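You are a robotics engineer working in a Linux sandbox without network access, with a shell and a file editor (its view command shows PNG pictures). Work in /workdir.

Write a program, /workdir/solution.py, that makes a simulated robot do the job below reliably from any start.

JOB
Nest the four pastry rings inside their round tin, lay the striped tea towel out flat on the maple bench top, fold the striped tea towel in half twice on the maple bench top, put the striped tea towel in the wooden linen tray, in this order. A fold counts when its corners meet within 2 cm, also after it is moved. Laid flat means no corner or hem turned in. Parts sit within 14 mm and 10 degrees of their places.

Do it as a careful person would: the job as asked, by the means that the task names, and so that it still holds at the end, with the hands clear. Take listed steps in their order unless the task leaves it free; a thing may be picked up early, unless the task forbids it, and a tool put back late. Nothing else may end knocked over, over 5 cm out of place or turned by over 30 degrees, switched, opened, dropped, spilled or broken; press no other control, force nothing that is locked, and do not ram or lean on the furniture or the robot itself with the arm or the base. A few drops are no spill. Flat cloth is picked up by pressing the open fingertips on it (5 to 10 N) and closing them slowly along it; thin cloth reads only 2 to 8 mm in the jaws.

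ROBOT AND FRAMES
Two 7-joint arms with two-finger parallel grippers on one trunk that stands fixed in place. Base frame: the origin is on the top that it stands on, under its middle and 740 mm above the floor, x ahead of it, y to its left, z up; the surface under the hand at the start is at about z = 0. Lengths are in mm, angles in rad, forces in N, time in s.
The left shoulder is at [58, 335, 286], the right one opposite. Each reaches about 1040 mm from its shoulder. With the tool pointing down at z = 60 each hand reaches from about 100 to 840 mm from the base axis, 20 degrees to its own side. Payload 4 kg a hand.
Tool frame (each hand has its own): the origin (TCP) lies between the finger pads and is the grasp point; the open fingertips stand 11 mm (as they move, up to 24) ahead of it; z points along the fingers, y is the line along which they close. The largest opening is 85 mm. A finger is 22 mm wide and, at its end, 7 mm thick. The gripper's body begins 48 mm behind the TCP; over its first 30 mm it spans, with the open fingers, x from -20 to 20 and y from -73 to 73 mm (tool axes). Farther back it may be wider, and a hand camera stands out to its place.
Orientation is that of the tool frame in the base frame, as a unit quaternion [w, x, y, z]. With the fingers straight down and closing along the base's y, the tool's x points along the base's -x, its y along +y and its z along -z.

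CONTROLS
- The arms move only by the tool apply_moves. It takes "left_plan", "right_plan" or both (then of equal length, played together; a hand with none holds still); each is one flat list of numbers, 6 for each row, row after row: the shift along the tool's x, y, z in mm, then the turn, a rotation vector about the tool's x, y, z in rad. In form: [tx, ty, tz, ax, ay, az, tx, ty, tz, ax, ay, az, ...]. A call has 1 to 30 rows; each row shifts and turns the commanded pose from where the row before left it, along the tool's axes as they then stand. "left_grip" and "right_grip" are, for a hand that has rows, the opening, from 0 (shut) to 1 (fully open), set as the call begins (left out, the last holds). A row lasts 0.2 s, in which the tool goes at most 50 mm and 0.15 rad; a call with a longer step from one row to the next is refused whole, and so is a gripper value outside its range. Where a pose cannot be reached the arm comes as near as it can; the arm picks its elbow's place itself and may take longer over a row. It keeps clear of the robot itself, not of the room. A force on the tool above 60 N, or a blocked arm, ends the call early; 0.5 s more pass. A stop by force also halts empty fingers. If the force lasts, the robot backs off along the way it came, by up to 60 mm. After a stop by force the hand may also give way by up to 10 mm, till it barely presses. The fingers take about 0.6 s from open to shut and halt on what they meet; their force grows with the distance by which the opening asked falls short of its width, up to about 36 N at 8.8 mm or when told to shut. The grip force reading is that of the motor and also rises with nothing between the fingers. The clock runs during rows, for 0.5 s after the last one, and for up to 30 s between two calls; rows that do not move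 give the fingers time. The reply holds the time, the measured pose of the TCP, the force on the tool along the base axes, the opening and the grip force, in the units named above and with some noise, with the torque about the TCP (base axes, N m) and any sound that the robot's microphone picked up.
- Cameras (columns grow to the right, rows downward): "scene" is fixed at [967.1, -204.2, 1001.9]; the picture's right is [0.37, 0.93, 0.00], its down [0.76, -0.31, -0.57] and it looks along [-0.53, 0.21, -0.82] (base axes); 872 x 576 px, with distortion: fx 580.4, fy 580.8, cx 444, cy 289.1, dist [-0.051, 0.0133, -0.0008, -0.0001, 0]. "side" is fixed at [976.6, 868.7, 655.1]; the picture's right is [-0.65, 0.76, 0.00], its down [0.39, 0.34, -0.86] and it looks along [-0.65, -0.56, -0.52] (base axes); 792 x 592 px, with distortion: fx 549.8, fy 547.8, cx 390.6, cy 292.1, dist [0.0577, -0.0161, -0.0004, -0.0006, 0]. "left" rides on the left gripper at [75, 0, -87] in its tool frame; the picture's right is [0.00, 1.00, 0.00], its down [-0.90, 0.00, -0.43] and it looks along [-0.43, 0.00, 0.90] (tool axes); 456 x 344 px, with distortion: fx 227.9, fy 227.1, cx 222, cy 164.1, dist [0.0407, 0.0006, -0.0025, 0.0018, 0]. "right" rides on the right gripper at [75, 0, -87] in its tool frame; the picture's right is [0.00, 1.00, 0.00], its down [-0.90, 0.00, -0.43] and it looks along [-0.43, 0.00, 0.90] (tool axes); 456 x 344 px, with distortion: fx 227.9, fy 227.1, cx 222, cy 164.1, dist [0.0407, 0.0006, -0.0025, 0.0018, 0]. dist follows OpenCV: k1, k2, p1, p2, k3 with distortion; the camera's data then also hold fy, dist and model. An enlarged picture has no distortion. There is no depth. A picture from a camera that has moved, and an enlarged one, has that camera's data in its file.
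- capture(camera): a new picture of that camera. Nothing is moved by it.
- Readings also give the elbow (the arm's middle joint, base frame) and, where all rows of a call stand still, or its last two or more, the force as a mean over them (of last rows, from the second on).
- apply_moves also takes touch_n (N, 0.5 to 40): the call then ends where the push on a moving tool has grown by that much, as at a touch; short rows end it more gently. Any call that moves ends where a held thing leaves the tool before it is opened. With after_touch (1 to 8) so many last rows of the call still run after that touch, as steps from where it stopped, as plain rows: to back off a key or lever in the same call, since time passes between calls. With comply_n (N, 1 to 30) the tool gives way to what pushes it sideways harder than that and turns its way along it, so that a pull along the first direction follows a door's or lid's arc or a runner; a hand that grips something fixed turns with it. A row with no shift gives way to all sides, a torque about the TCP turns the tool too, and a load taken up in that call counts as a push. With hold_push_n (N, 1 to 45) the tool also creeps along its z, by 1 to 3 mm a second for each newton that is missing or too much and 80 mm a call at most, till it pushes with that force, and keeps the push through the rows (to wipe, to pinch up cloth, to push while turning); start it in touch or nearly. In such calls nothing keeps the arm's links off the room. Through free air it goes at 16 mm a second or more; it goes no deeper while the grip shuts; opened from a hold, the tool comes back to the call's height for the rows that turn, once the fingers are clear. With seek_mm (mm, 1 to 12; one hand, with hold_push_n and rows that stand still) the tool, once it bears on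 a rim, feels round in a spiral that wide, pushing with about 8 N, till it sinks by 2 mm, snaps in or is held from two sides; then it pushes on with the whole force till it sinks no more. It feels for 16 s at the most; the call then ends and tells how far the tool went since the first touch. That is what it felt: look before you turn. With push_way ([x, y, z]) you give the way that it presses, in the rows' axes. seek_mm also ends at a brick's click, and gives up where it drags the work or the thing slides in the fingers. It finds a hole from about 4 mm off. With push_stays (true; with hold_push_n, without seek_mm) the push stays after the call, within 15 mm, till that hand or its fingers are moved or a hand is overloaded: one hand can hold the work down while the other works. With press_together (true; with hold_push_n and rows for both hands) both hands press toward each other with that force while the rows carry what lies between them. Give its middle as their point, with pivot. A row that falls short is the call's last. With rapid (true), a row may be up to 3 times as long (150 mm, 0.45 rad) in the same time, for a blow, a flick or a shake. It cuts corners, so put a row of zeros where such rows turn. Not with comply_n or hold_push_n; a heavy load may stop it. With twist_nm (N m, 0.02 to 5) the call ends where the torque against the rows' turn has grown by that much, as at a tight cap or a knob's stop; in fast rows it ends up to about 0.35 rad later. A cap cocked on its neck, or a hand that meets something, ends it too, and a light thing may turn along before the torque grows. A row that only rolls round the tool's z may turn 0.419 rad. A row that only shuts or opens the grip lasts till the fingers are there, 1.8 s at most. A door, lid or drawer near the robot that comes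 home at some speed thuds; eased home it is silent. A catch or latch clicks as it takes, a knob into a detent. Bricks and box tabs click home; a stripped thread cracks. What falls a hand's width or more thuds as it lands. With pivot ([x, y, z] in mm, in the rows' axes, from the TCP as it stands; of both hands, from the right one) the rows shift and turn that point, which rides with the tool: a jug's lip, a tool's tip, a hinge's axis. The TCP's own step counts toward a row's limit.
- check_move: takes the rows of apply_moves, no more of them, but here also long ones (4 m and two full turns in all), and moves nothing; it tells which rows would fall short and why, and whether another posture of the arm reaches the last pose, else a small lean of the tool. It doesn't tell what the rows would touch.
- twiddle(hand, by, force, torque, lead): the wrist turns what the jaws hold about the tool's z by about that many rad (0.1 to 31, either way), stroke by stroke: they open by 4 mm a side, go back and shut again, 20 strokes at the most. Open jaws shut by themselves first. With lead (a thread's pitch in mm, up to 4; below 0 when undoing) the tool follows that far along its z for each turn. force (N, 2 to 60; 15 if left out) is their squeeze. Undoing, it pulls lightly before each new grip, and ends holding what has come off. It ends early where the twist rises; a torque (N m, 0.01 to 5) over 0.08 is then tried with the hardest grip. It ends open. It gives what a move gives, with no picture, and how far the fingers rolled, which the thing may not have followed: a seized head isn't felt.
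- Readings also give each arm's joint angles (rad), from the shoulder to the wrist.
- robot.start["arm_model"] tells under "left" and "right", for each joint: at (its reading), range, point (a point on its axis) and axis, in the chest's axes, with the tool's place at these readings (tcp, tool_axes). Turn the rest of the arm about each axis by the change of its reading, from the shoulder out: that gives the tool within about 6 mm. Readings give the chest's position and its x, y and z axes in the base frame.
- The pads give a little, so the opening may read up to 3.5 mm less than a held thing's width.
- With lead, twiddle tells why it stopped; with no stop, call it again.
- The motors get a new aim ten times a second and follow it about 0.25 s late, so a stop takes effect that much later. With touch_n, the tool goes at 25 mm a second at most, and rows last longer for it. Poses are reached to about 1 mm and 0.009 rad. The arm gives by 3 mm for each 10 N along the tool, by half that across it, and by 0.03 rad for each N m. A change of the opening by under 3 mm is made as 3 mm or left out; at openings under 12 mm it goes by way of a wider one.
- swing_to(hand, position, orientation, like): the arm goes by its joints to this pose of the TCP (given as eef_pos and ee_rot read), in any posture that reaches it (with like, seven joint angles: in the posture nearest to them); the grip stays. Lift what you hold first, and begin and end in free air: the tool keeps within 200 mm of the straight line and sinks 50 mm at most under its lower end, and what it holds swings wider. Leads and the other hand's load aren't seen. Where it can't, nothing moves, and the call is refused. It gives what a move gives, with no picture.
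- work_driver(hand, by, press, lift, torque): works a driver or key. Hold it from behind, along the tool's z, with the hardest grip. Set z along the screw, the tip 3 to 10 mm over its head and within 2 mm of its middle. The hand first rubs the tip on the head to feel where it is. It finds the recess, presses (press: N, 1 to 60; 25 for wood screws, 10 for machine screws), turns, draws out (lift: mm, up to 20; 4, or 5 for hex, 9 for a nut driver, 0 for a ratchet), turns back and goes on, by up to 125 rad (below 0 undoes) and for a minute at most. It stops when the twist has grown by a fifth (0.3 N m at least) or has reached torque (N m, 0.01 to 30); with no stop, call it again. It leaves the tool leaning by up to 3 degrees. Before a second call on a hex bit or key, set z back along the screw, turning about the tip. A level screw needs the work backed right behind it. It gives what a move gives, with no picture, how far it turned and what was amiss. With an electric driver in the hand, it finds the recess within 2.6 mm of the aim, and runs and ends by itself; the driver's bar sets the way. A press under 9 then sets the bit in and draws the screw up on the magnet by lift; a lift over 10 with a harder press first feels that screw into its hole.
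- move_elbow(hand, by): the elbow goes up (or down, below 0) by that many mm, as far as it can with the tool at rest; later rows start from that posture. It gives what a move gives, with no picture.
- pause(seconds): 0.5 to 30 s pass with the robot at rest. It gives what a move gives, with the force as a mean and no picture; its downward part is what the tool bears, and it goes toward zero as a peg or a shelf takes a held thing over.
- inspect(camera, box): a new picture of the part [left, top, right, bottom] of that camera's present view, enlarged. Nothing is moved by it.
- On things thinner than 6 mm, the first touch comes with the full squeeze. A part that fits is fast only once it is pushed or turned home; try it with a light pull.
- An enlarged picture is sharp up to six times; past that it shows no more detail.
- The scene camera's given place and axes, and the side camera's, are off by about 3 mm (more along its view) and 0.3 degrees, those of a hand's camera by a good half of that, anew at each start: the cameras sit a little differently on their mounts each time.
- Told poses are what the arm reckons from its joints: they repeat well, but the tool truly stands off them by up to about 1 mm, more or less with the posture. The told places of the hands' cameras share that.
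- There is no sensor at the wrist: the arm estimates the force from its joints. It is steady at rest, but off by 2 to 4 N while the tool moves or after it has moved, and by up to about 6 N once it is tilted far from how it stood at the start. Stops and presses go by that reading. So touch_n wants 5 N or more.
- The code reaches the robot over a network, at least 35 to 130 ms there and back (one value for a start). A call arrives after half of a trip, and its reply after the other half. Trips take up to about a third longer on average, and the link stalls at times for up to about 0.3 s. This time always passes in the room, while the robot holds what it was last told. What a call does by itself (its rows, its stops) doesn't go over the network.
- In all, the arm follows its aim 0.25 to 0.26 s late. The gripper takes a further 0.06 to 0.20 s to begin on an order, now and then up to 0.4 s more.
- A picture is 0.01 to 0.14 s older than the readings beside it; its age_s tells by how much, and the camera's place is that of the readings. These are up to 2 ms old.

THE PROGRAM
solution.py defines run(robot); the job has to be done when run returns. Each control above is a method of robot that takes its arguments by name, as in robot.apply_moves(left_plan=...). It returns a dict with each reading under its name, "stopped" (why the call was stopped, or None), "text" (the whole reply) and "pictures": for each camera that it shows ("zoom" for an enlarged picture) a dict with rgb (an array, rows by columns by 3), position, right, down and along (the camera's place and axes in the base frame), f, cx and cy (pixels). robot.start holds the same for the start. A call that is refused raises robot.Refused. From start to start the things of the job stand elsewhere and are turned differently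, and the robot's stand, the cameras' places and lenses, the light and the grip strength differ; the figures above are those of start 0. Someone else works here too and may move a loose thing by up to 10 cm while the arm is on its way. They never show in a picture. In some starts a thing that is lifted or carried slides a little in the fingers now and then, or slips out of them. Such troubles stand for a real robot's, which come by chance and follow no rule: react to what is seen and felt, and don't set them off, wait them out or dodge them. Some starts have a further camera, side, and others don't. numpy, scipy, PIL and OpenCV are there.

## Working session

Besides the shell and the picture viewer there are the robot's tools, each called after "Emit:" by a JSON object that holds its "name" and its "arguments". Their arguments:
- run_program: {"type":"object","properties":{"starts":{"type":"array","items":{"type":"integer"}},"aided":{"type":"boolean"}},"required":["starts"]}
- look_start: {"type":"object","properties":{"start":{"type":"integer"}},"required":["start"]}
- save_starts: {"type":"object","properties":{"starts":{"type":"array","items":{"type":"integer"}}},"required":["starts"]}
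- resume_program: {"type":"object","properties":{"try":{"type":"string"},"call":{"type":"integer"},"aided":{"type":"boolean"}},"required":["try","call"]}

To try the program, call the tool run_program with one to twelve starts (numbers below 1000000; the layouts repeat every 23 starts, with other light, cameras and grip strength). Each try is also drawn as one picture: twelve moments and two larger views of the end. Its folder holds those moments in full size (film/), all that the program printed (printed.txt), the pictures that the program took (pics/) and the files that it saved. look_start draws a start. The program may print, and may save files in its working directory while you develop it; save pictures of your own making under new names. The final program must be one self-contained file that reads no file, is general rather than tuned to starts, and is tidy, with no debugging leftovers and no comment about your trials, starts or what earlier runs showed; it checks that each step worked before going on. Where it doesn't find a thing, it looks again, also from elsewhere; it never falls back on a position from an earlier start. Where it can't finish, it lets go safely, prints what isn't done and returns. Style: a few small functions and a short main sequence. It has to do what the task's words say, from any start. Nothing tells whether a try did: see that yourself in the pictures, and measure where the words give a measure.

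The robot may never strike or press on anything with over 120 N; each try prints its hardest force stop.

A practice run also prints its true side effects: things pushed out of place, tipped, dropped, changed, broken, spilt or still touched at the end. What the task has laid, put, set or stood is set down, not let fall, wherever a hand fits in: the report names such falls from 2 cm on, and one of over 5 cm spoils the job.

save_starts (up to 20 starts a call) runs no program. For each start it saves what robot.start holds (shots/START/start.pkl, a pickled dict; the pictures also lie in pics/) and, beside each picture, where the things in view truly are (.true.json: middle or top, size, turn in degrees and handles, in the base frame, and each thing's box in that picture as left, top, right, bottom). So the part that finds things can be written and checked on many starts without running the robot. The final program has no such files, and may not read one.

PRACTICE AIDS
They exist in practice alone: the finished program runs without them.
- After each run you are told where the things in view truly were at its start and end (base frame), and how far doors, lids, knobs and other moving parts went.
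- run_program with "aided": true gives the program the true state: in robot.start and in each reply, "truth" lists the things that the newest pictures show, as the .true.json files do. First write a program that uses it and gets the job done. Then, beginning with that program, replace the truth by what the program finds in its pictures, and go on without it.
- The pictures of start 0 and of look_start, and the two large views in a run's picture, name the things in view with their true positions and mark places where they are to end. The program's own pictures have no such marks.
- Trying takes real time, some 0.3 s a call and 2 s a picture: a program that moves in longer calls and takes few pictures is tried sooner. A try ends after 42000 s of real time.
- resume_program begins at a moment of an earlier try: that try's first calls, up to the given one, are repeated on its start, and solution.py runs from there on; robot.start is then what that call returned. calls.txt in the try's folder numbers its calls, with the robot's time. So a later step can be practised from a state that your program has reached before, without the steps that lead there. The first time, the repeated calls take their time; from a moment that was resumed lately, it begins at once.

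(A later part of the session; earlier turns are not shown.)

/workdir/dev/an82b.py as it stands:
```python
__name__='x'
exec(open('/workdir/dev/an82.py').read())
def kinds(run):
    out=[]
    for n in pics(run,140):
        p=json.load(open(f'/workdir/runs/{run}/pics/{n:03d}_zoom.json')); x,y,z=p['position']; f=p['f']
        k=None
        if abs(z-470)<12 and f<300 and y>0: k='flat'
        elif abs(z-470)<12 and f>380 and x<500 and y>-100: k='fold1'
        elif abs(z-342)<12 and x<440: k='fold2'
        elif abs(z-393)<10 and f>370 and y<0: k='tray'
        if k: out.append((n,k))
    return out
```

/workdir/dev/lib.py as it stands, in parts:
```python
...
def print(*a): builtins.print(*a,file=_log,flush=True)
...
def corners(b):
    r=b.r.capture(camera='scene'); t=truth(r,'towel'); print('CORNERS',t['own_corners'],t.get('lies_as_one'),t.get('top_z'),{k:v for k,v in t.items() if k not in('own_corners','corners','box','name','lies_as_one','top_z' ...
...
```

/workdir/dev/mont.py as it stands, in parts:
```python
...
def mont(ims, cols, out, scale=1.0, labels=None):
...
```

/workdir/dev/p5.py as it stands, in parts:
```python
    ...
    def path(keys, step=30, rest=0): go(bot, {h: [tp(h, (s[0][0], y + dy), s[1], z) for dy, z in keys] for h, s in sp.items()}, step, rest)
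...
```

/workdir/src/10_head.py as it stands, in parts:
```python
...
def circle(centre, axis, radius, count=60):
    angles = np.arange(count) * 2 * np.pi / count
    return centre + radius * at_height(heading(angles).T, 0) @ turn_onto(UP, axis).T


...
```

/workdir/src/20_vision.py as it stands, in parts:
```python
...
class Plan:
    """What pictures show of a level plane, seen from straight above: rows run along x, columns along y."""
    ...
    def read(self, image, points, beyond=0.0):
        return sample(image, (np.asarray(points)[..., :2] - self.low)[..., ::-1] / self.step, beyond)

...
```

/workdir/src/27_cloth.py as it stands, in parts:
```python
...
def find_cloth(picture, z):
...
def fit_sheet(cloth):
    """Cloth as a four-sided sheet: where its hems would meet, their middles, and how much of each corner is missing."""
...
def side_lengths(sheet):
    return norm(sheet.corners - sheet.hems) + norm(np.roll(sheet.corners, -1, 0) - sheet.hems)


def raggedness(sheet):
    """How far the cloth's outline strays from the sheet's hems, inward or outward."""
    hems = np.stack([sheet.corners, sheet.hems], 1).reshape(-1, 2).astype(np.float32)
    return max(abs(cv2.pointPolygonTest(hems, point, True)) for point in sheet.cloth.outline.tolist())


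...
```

View /tmp/m.png

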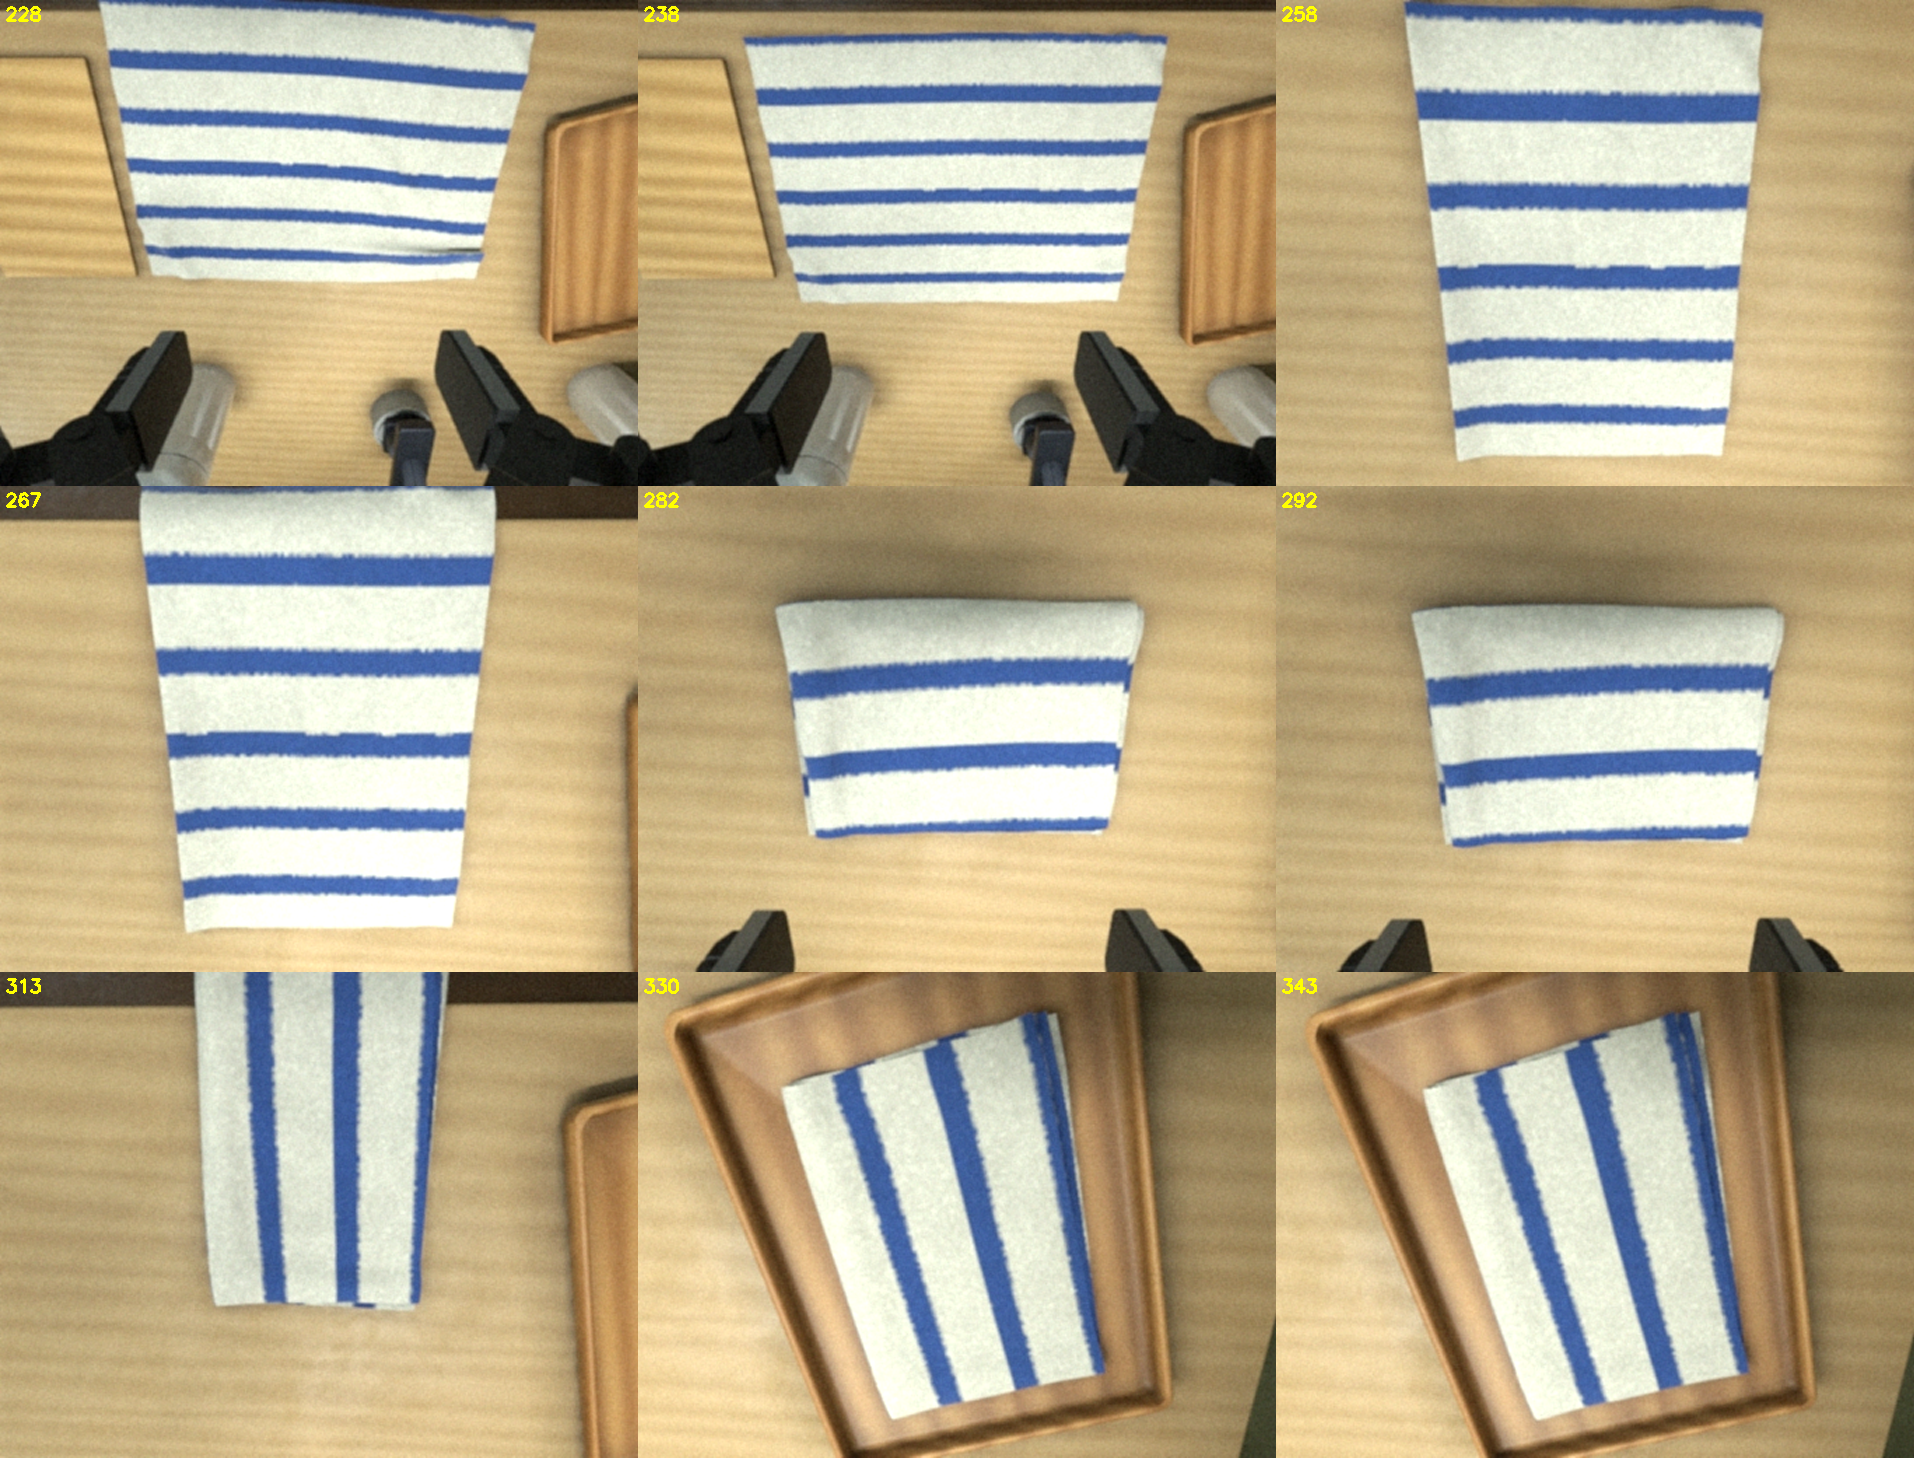

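View /tmp/m196.png

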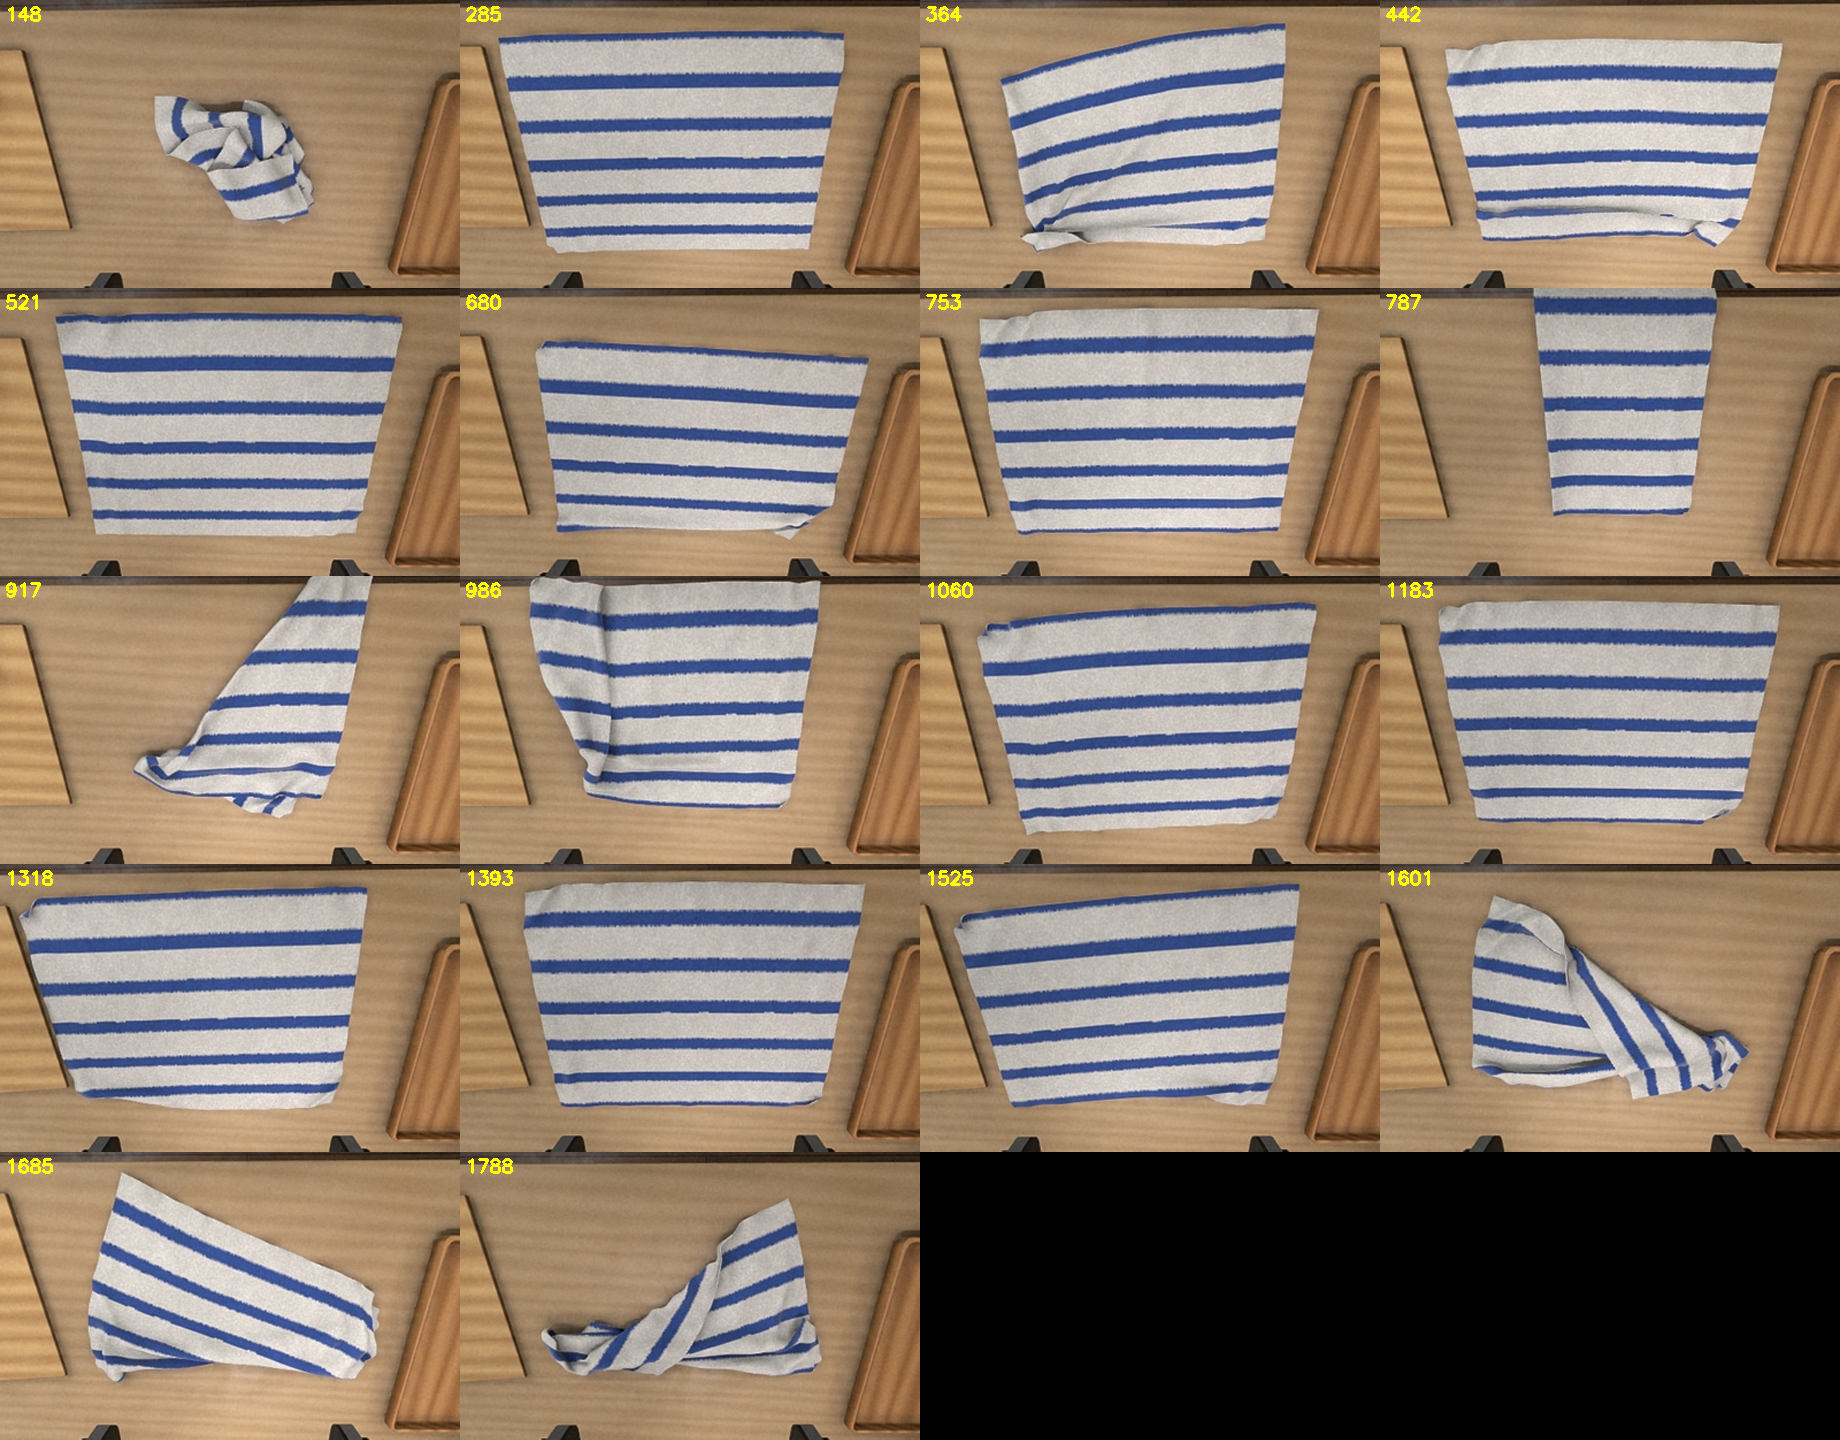

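View /tmp/m198.png

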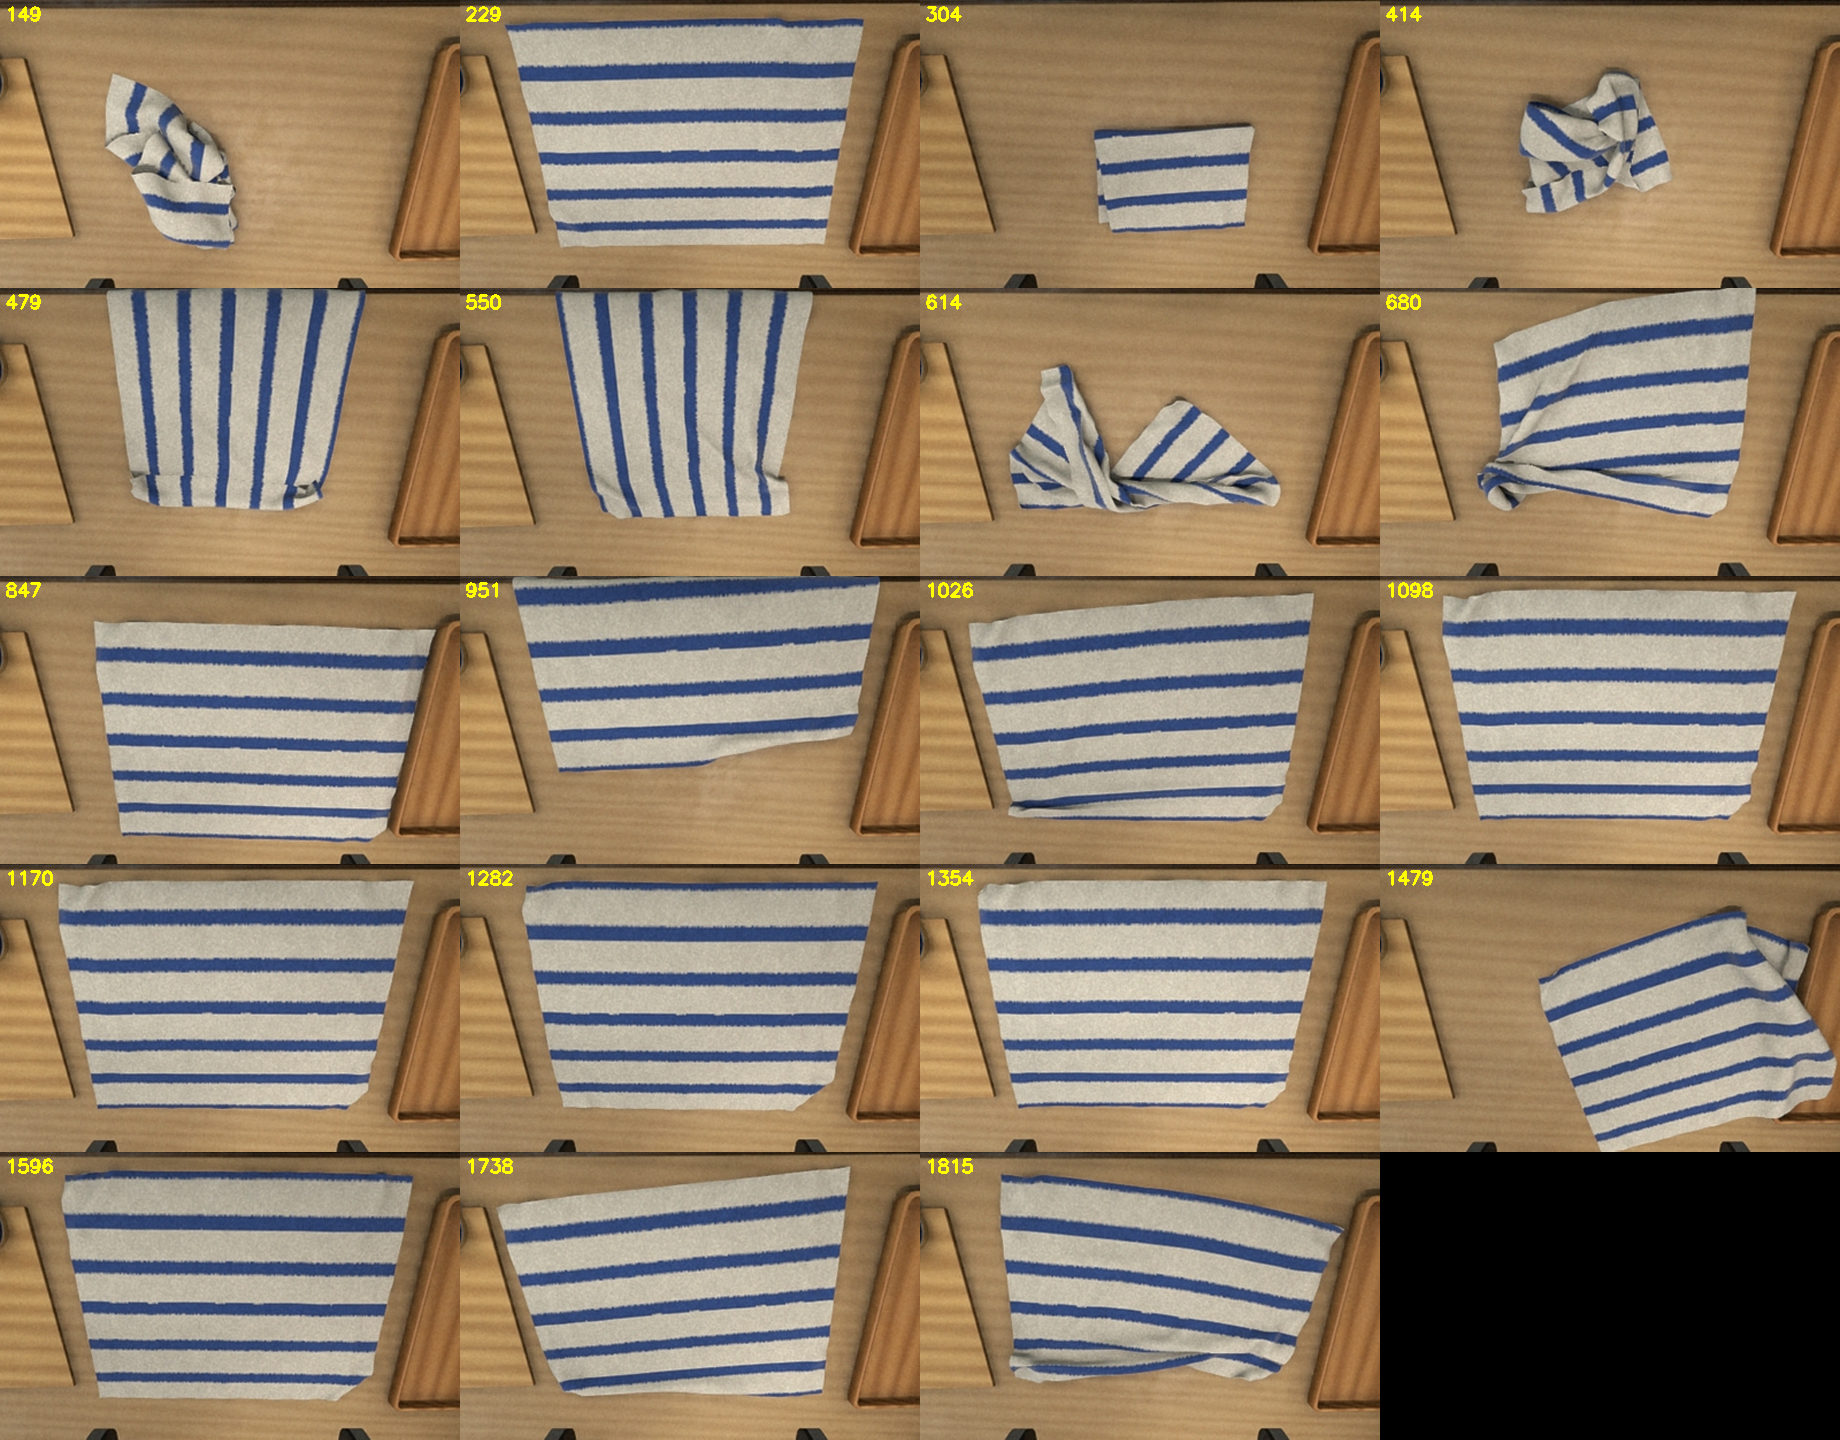

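```bash
cd /workdir && cat > /tmp/d.py <<'EOF'
exec(open('/workdir/dev/an82b.py').read())
ims=[];labs=[]
for run in sorted(os.path.basename(r) for r in glob.glob('/workdir/runs/080_start*')):
    N=sorted(int(os.path.basename(f)[1:-4]) for f in glob.glob(f'/workdir/runs/{run}/p*.pkl'))
    N=[n for n in N if n>150]; Ps=[L(run,n) for n in N]
    for i,(n,p) in enumerate(zip(N,Ps)):
        f2=lambda q: abs(q['position'][2]-342)<12 and q['position'][0]<440
        if f2(p) and f2(Ps[i-1]):
            e=fit_sheet(find_cloth(Ps[i-2],5)); sh=fit_sheet(find_cloth(p,7))
            print(run[-3:],n,'d',sh.corners[1]-e.corners[1],sh.corners[2]-e.corners[2],side_lengths(sh),sh.missing,round(raggedness(sh),1),'near',e.corners[1:3,0])
            lo=(e.corners[1][0]-25,e.corners[2][1]-20); hi=(lo[0]+80,lo[1]+275)
            pl=Plan([p],lo,hi,5,0.6); im=np.clip(pl.rgb*p['wood']*1.3,0,255).astype(np.uint8)[...,::-1].copy()
            for c in e.corners[1:3]: cv2.circle(im,tuple(np.round((c-lo)[::-1]/0.6).astype(int)),2,(0,0,255),-1)
            ims.append(im[::-1,::-1].copy()); labs.append(f'{run[-3:]} {n}')
mont(ims,4,'/tmp/m.png',1.0,labs)
EOF
python3 /tmp/d.py; grep -n "Trying again" -B12 -A6 src/*.py; sed -n '/^class Bench/,$p' src/45_tray.py; awk '$1>=680 && $1<=760' runs/082_start196/calls.txt | grep -n -B3 -A3 inspect | tail -40
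```

```text
164 442 d [-14.6   1.5] [-12.   -7.3] [164.6 243.1 171.3 237.2] [4.6 9.1 5.4 2.5] 8.8 near [275. 275.]
165 297 d [-7.5  2.7] [-5.4 -4.3] [168.  241.4 157.7 241. ] [3.  5.9 4.7 3.9] 4.2 near [276.5 274.4]
166 341 d [-8.3  0. ] [-6.1 -8.7] [162.2 241.4 168.1 235.4] [0.9 3.8 8.4 1.5] 6.0 near [276.5 270.6]
167 274 d [-13.4  -1.5] [-6.3 -5.4] [167.8 241.9 167.  238.5] [1.4 4.7 4.7 2.1] 4.5 near [275. 275.]
168 319 d [-6.  -0.9] [-6.5  2.8] [168.  234.2 169.5 235.5] [3.  1.5 2.3 2.1] 4.5 near [275.  275.5]
169 524 d [-9.5 -3. ] [-3.1 -9.5] [166.6 237.  162.  240. ] [3.  3.  5.7 7.2] 5.9 near [275.5 273.1]
170 255 d [-9.7 -3.3] [-6.  -2.8] [168.  238.4 167.  238.5] [1.7 4.6 3.3 2.5] 3.6 near [276.5 275. ]
171 276 d [-10.2  -2.3] [-4.8 -1.5] [169.6 237.2 166.4 236.8] [1.8 4.7 3.5 3.9] 4.4 near [273.5 277.9]
172 271 d [-1.5 -0.6] [-1.5  0.5] [166.6 236.5 165.6 236.7] [2.3 2.1 0.5 3.6] 3.3 near [273.5 272. ]
173 492 d [-2.  2.] [-7.  -6.2] [165.6 238.6 171.  231.8] [1.6 1.6 9.2 1.9] 6.0 near [275. 275.]
174 275 d [-10.5  -2.3] [-9.   3.9] [167.4 231.6 169.6 236.4] [0.9 1.5 1.6 1.8] 3.8 near [273.5 272. ]
175 286 d [-3.2  1.4] [-3.8 -1.2] [167.2 239.6 168.8 238.5] [1.6 1.  1.9 5.2] 4.6 near [277.6 273.5]
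src/40_rings.py-270-        with suppress(Trouble):
src/40_rings.py-271-            bot.feel("left", -bot.pose("left").at[2] * UP, 3)
src/40_rings.py-272-    bot.grip({"left": bot.opening("left") + 12})
src/40_rings.py-273-    bot.shift({"left": max(TRAVEL_HEIGHT - bot.pose("left").at[2], 0) * UP})
src/40_rings.py-274-
src/40_rings.py-275-
src/40_rings.py-276-def nest_rings(bot):
src/40_rings.py-277-    count = 0
src/40_rings.py-278-    for _ in range(16):
src/40_rings.py-279-        try:
src/40_rings.py-280-            count = next_ring_step(bot, count)
src/40_rings.py-281-        except Trouble as trouble:
src/40_rings.py:282:            print("Trying again:", trouble)
src/40_rings.py-283-            let_go_of_ring(bot)
src/40_rings.py-284-        if count is None:
src/40_rings.py-285-            return
src/40_rings.py-286-    raise Trouble("the rings would not all go into the tin")
src/40_rings.py-287-
src/40_rings.py-288-
class Bench:
    """The free stretch of the bench beside the tray, and the places that the tray is slid between."""

    def __init__(self, bot):
        self.bot, self.middle, self.has_room = bot, EASY_Y, False
        self.tray_home = self.tray_aside = self.tray_left_at = None

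    @property
    def folding_y(self):
        return np.clip(EASY_Y, self.middle - 95, self.middle + 95)

    def see_tray(self):
        """The tray; where someone else has moved it, its home moves along."""
        tray = measure_tray(self.bot)
        if self.tray_home is None:
            self.tray_home = tray.at
        elif norm(tray.at - self.tray_left_at) > 25:
            self.tray_home = self.tray_home + tray.at - self.tray_left_at
        self.tray_left_at = tray.at
        return tray

    def plan_room(self):
        """Find a place for the tray that leaves room for the flat towel."""
        tin = survey_rings(self.bot, "red").tin
        board = measure_wooden(self.bot, "left", find_board, [(420, 440), (420, 300), (420, 560)])
        tray = self.see_tray()
        high = min(side_toward_towel(board, -1) - ROOM[1], tin[1] - TIN_DIAMETER / 2 - ROOM[2])
        spare = high - side_toward_towel(tray, 1) - ROOM[0]
        self.middle, self.tray_aside = high - max(spare, 0) / 2, tray.at
        if spare < -8:
            self.tray_aside = tray.at + (max(135 - rect_corners(tray)[:, 0].min(), 0), spare)
        return tray

    def slide_tray_to(self, tray, place, slack):
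        for _ in range(4):
            if norm(place - tray.at) < slack:
                return tray
            with suppress(Trouble):
                self.tray_left_at = tray.at + slide_tray(self.bot, tray, place - tray.at)
            tray = self.see_tray()
        raise Trouble("the tray would not slide")

    def make_room(self):
        tray = self.plan_room() if self.tray_aside is None else self.see_tray()
        self.slide_tray_to(tray, self.tray_aside, 12)
        self.has_room = True

    def bring_tray(self):
        """Slide the tray beside the folded towel, where both hands can work in it."""
        self.has_room, tray = False, self.see_tray()
        y = min(self.folding_y, EASY_Y) - 335 + TRAY_SIZE[0] / 2 * min(np.sin(tray.angle), 0)
        return self.slide_tray_to(tray, np.array([400, y]), 20)

    def restore(self):
        if self.tray_home is not None:
            tray = self.see_tray()
            self.slide_tray_to(tray, self.tray_home, 10)

13-692 1122.5 s apply_moves
14-693 1125.4 s apply_moves
15:694 1125.6 s inspect
16-695 1129.7 s apply_moves
17-696 1131.3 s apply_moves
18-697 1133.0 s apply_moves
--
31-710 1151.7 s apply_moves
32-711 1152.7 s apply_moves
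33-712 1156.5 s apply_moves
34:713 1156.6 s inspect
35-714 1160.2 s apply_moves
36-715 1161.8 s apply_moves
37-716 1163.7 s apply_moves
--
40-719 1166.8 s apply_moves
41-720 1167.8 s apply_moves
42-721 1171.0 s apply_moves
43:722 1171.1 s inspect
44-723 1175.0 s apply_moves
45-724 1178.9 s apply_moves
46-725 1180.2 s apply_moves
47-726 1183.5 s apply_moves
48:727 1183.5 s inspect
49-728 1186.4 s apply_moves
50-729 1188.0 s apply_moves
51-730 1189.0 s apply_moves
--
60-739 1202.5 s apply_moves
61-740 1205.9 s apply_moves
62-741 1208.9 s apply_moves
63:742 1209.0 s inspect
64-743 1211.6 s apply_moves
65-744 1214.7 s apply_moves
66-745 1218.2 s apply_moves
67-746 1221.1 s apply_moves
68:747 1221.2 s inspect
69-748 1223.9 s apply_moves
70-749 1225.5 s apply_moves
71-750 1226.7 s apply_moves
```

View /tmp/m.png

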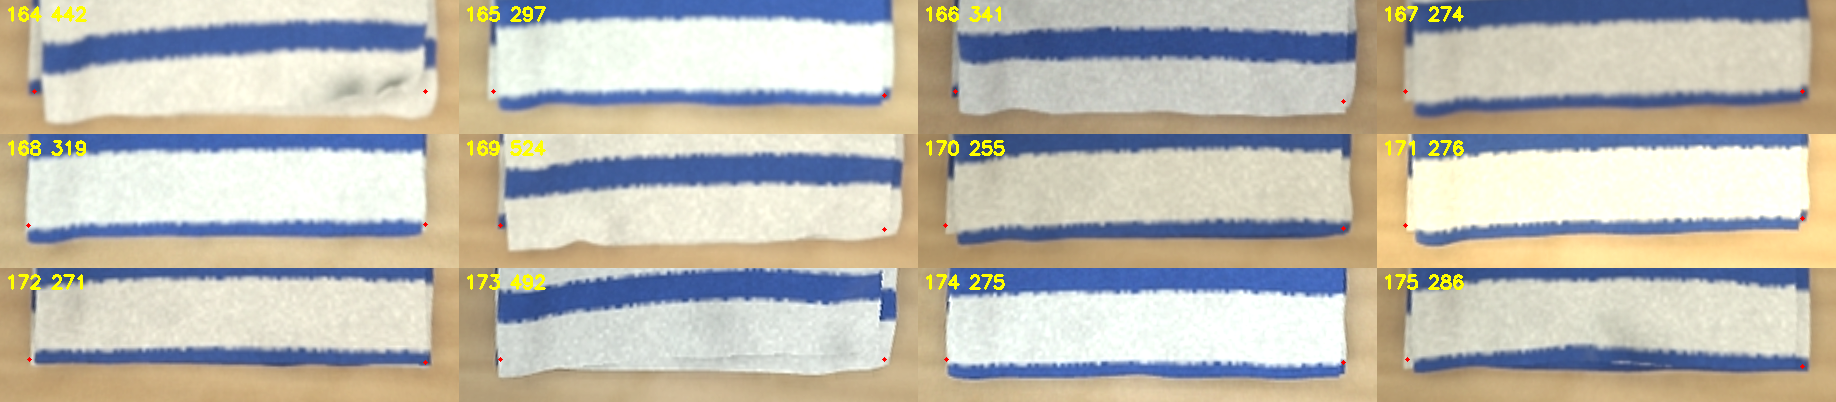

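```bash
cd /workdir && ls runs/082_start188 runs/082_start188/film; cat dev/endq81.py | cut -c1-260; python3 dev/endq81.py; ls dev | tr '\n' ' '; awk '$1>=720 && $1<=728' runs/082_start196/calls.txt
```

```text
runs/082_start188:
calls.txt
film
film.png
pics
printed.txt
solution.py

runs/082_start188/film:
00_0s.png
01_20s.png
02_45s.png
03_68s.png
04_95s.png
05_117s.png
06_158s.png
07_198s.png
08_248s.png
09_314s.png
10_392s.png
11_464s.png
import numpy as np
E={176:([[460,-480,14],[462,-483,13],[461,-485,11],[459,-480,7]],(352,-394),(351,-394),(348,-394),86),
177:([[484,-276,17],[487,-276,9],[484,-277,8],[477,-276,7]],(358,-218),(362,-213),(360,-210),102),
178:([[437,-494,21],[436,-500,8],[439,-495,7],[433,-496,7]],(333,-406),(331,-406),(328,-408),85),
179:([[459,-325,13],[463,-329,10],[462,-324,9],[459,-325,7]],(340,-257),(339,-255),(337,-253),95),
180:([[442,-499,17],[445,-501,12],[444,-497,10],[435,-490,7]],(337,-406),(336,-406),(330,-404),85),
181:([[465,-401,14],[469,-407,11],[468,-406,8],[465,-405,7]],(367,-308),(367,-301),(364,-298),81),
182:([[423,-468,17],[426,-471,12],[427,-473,11],[426,-468,7]],(330,-370),(331,-364),(333,-361),78),
183:([[448,-364,15],[452,-368,13],[448,-360,8],[444,-361,7]],(329,-293),(333,-291),(330,-294),94),
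184:([[468,-374,14],[471,-374,13],[468,-375,11],[466,-371,7]],(349,-303),(347,-294),(341,-292),96),
185:([[388,-246,16],[393,-249,10],[393,-247,9],[391,-247,7]],(289,-154),(288,-150),(284,-146),83),
186:([[505,-332,17],[508,-330,17],[509,-335,9],[502,-333,7]],(375,-288),(375,-276),(372,-275),107),
187:([[421,-465,7],[424,-462,12],[422,-471,14],[419,-457,15]],(331,-361),(332,-357),(332,-360),78)}
def report(E):
    for s,(c,t,tr,t0,a) in E.items():
        c=np.array(c,float); D=np.linalg.norm(c[:,None]-c,axis=-1).max(); d=np.linalg.norm(c[:,None,:2]-c[:,:2],axis=-1).max()
        v=c[:,:2].mean(0)-t; ang=np.degrees(np.arctan2(v[1],v[0])-np.arctan2(-82.5,117.5))-(a-90)
        r=np.radians(a-90); R=np.array([[np.cos(r),np.sin(r)],[-np.sin(r),np.cos(r)]])
        print(s,f'spread 3D {D:.1f} 2D {d:.1f}','off centre',np.round(R@np.subtract(t,tr)),round(np.linalg.norm(np.subtract(t,tr)),1),f'turn {ang:.1f}','tray moved',np.subtract(tr,t0))
if __name__=='__main__': report(E)
176 spread 3D 7.3 2D 5.4 off centre [1. 0.] 1.0 turn 0.0 tray moved [3 0]
177 spread 3D 12.2 2D 10.0 off centre [-5. -4.] 6.4 turn -1.9 tray moved [ 2 -3]
178 spread 3D 14.7 2D 6.1 off centre [2. 0.] 2.0 turn -1.1 tray moved [3 2]
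179 spread 3D 6.4 2D 5.7 off centre [ 1. -2.] 2.2 turn 0.4 tray moved [ 2 -2]
180 spread 3D 15.7 2D 14.9 off centre [1. 0.] 1.0 turn -0.9 tray moved [ 6 -2]
181 spread 3D 8.4 2D 7.2 off centre [ 1. -7.] 7.0 turn -0.1 tray moved [ 3 -3]
182 spread 3D 10.4 2D 6.4 off centre [ 0. -6.] 6.1 turn 0.8 tray moved [-2 -3]
183 spread 3D 12.2 2D 10.6 off centre [-4. -2.] 4.5 turn 0.5 tray moved [3 3]
184 spread 3D 8.4 2D 5.8 off centre [ 1. -9.] 9.2 turn -1.5 tray moved [ 6 -2]
185 spread 3D 9.5 2D 5.8 off centre [ 1. -4.] 4.1 turn -0.3 tray moved [ 4 -4]
186 spread 3D 12.0 2D 7.3 off centre [ -4. -11.] 12.0 turn -0.7 tray moved [ 3 -1]
187 spread 3D 14.4 2D 14.3 off centre [-0. -4.] 4.1 turn -1.6 tray moved [0 3]
an82.py an82b.py args.py bulge.py cam.py cent.py crop.py cz.py droop.py e1.py e2.py e3.py e4.py endq.py endq2.py endq81.py f1.py f2.py flatq.py g1.py g2.py g3.py g4.py g5.py go.sh hooks.py ik.py ik2.py k.py keys.py last.sh lastn.sh lay.py lib.py mock.py mont.py off.py p1.py p2.py p3.py p4.py p5.py pc.py ph.py pr.py q1.py q2.py q3.py q4.py q5.py q6.py q7.py r1.py r2.py r3.py r4.py r5.py r6.py r7.py r8.py relays.py s1.py s2.py s3.py s4.py s5.py s6.py s7.py s8.py s9.py solution_081.py solution_082.py sum.py sum2.py sum3.py sum4.py sum5.py sum6.py sum7.py sum8.py sum9.py t1.py tin_test.py tm.py trailpics.py u1.py u2.py u3.py v1.py w.py wood.py wood2.py x1.py x_collect.py xlib.py y1.py y2.py z1.py z2.py 720 1167.8 s apply_moves
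721 1171.0 s apply_moves
722 1171.1 s inspect
723 1175.0 s apply_moves
724 1178.9 s apply_moves
725 1180.2 s apply_moves
726 1183.5 s apply_moves
727 1183.5 s inspect
728 1186.4 s apply_moves
```

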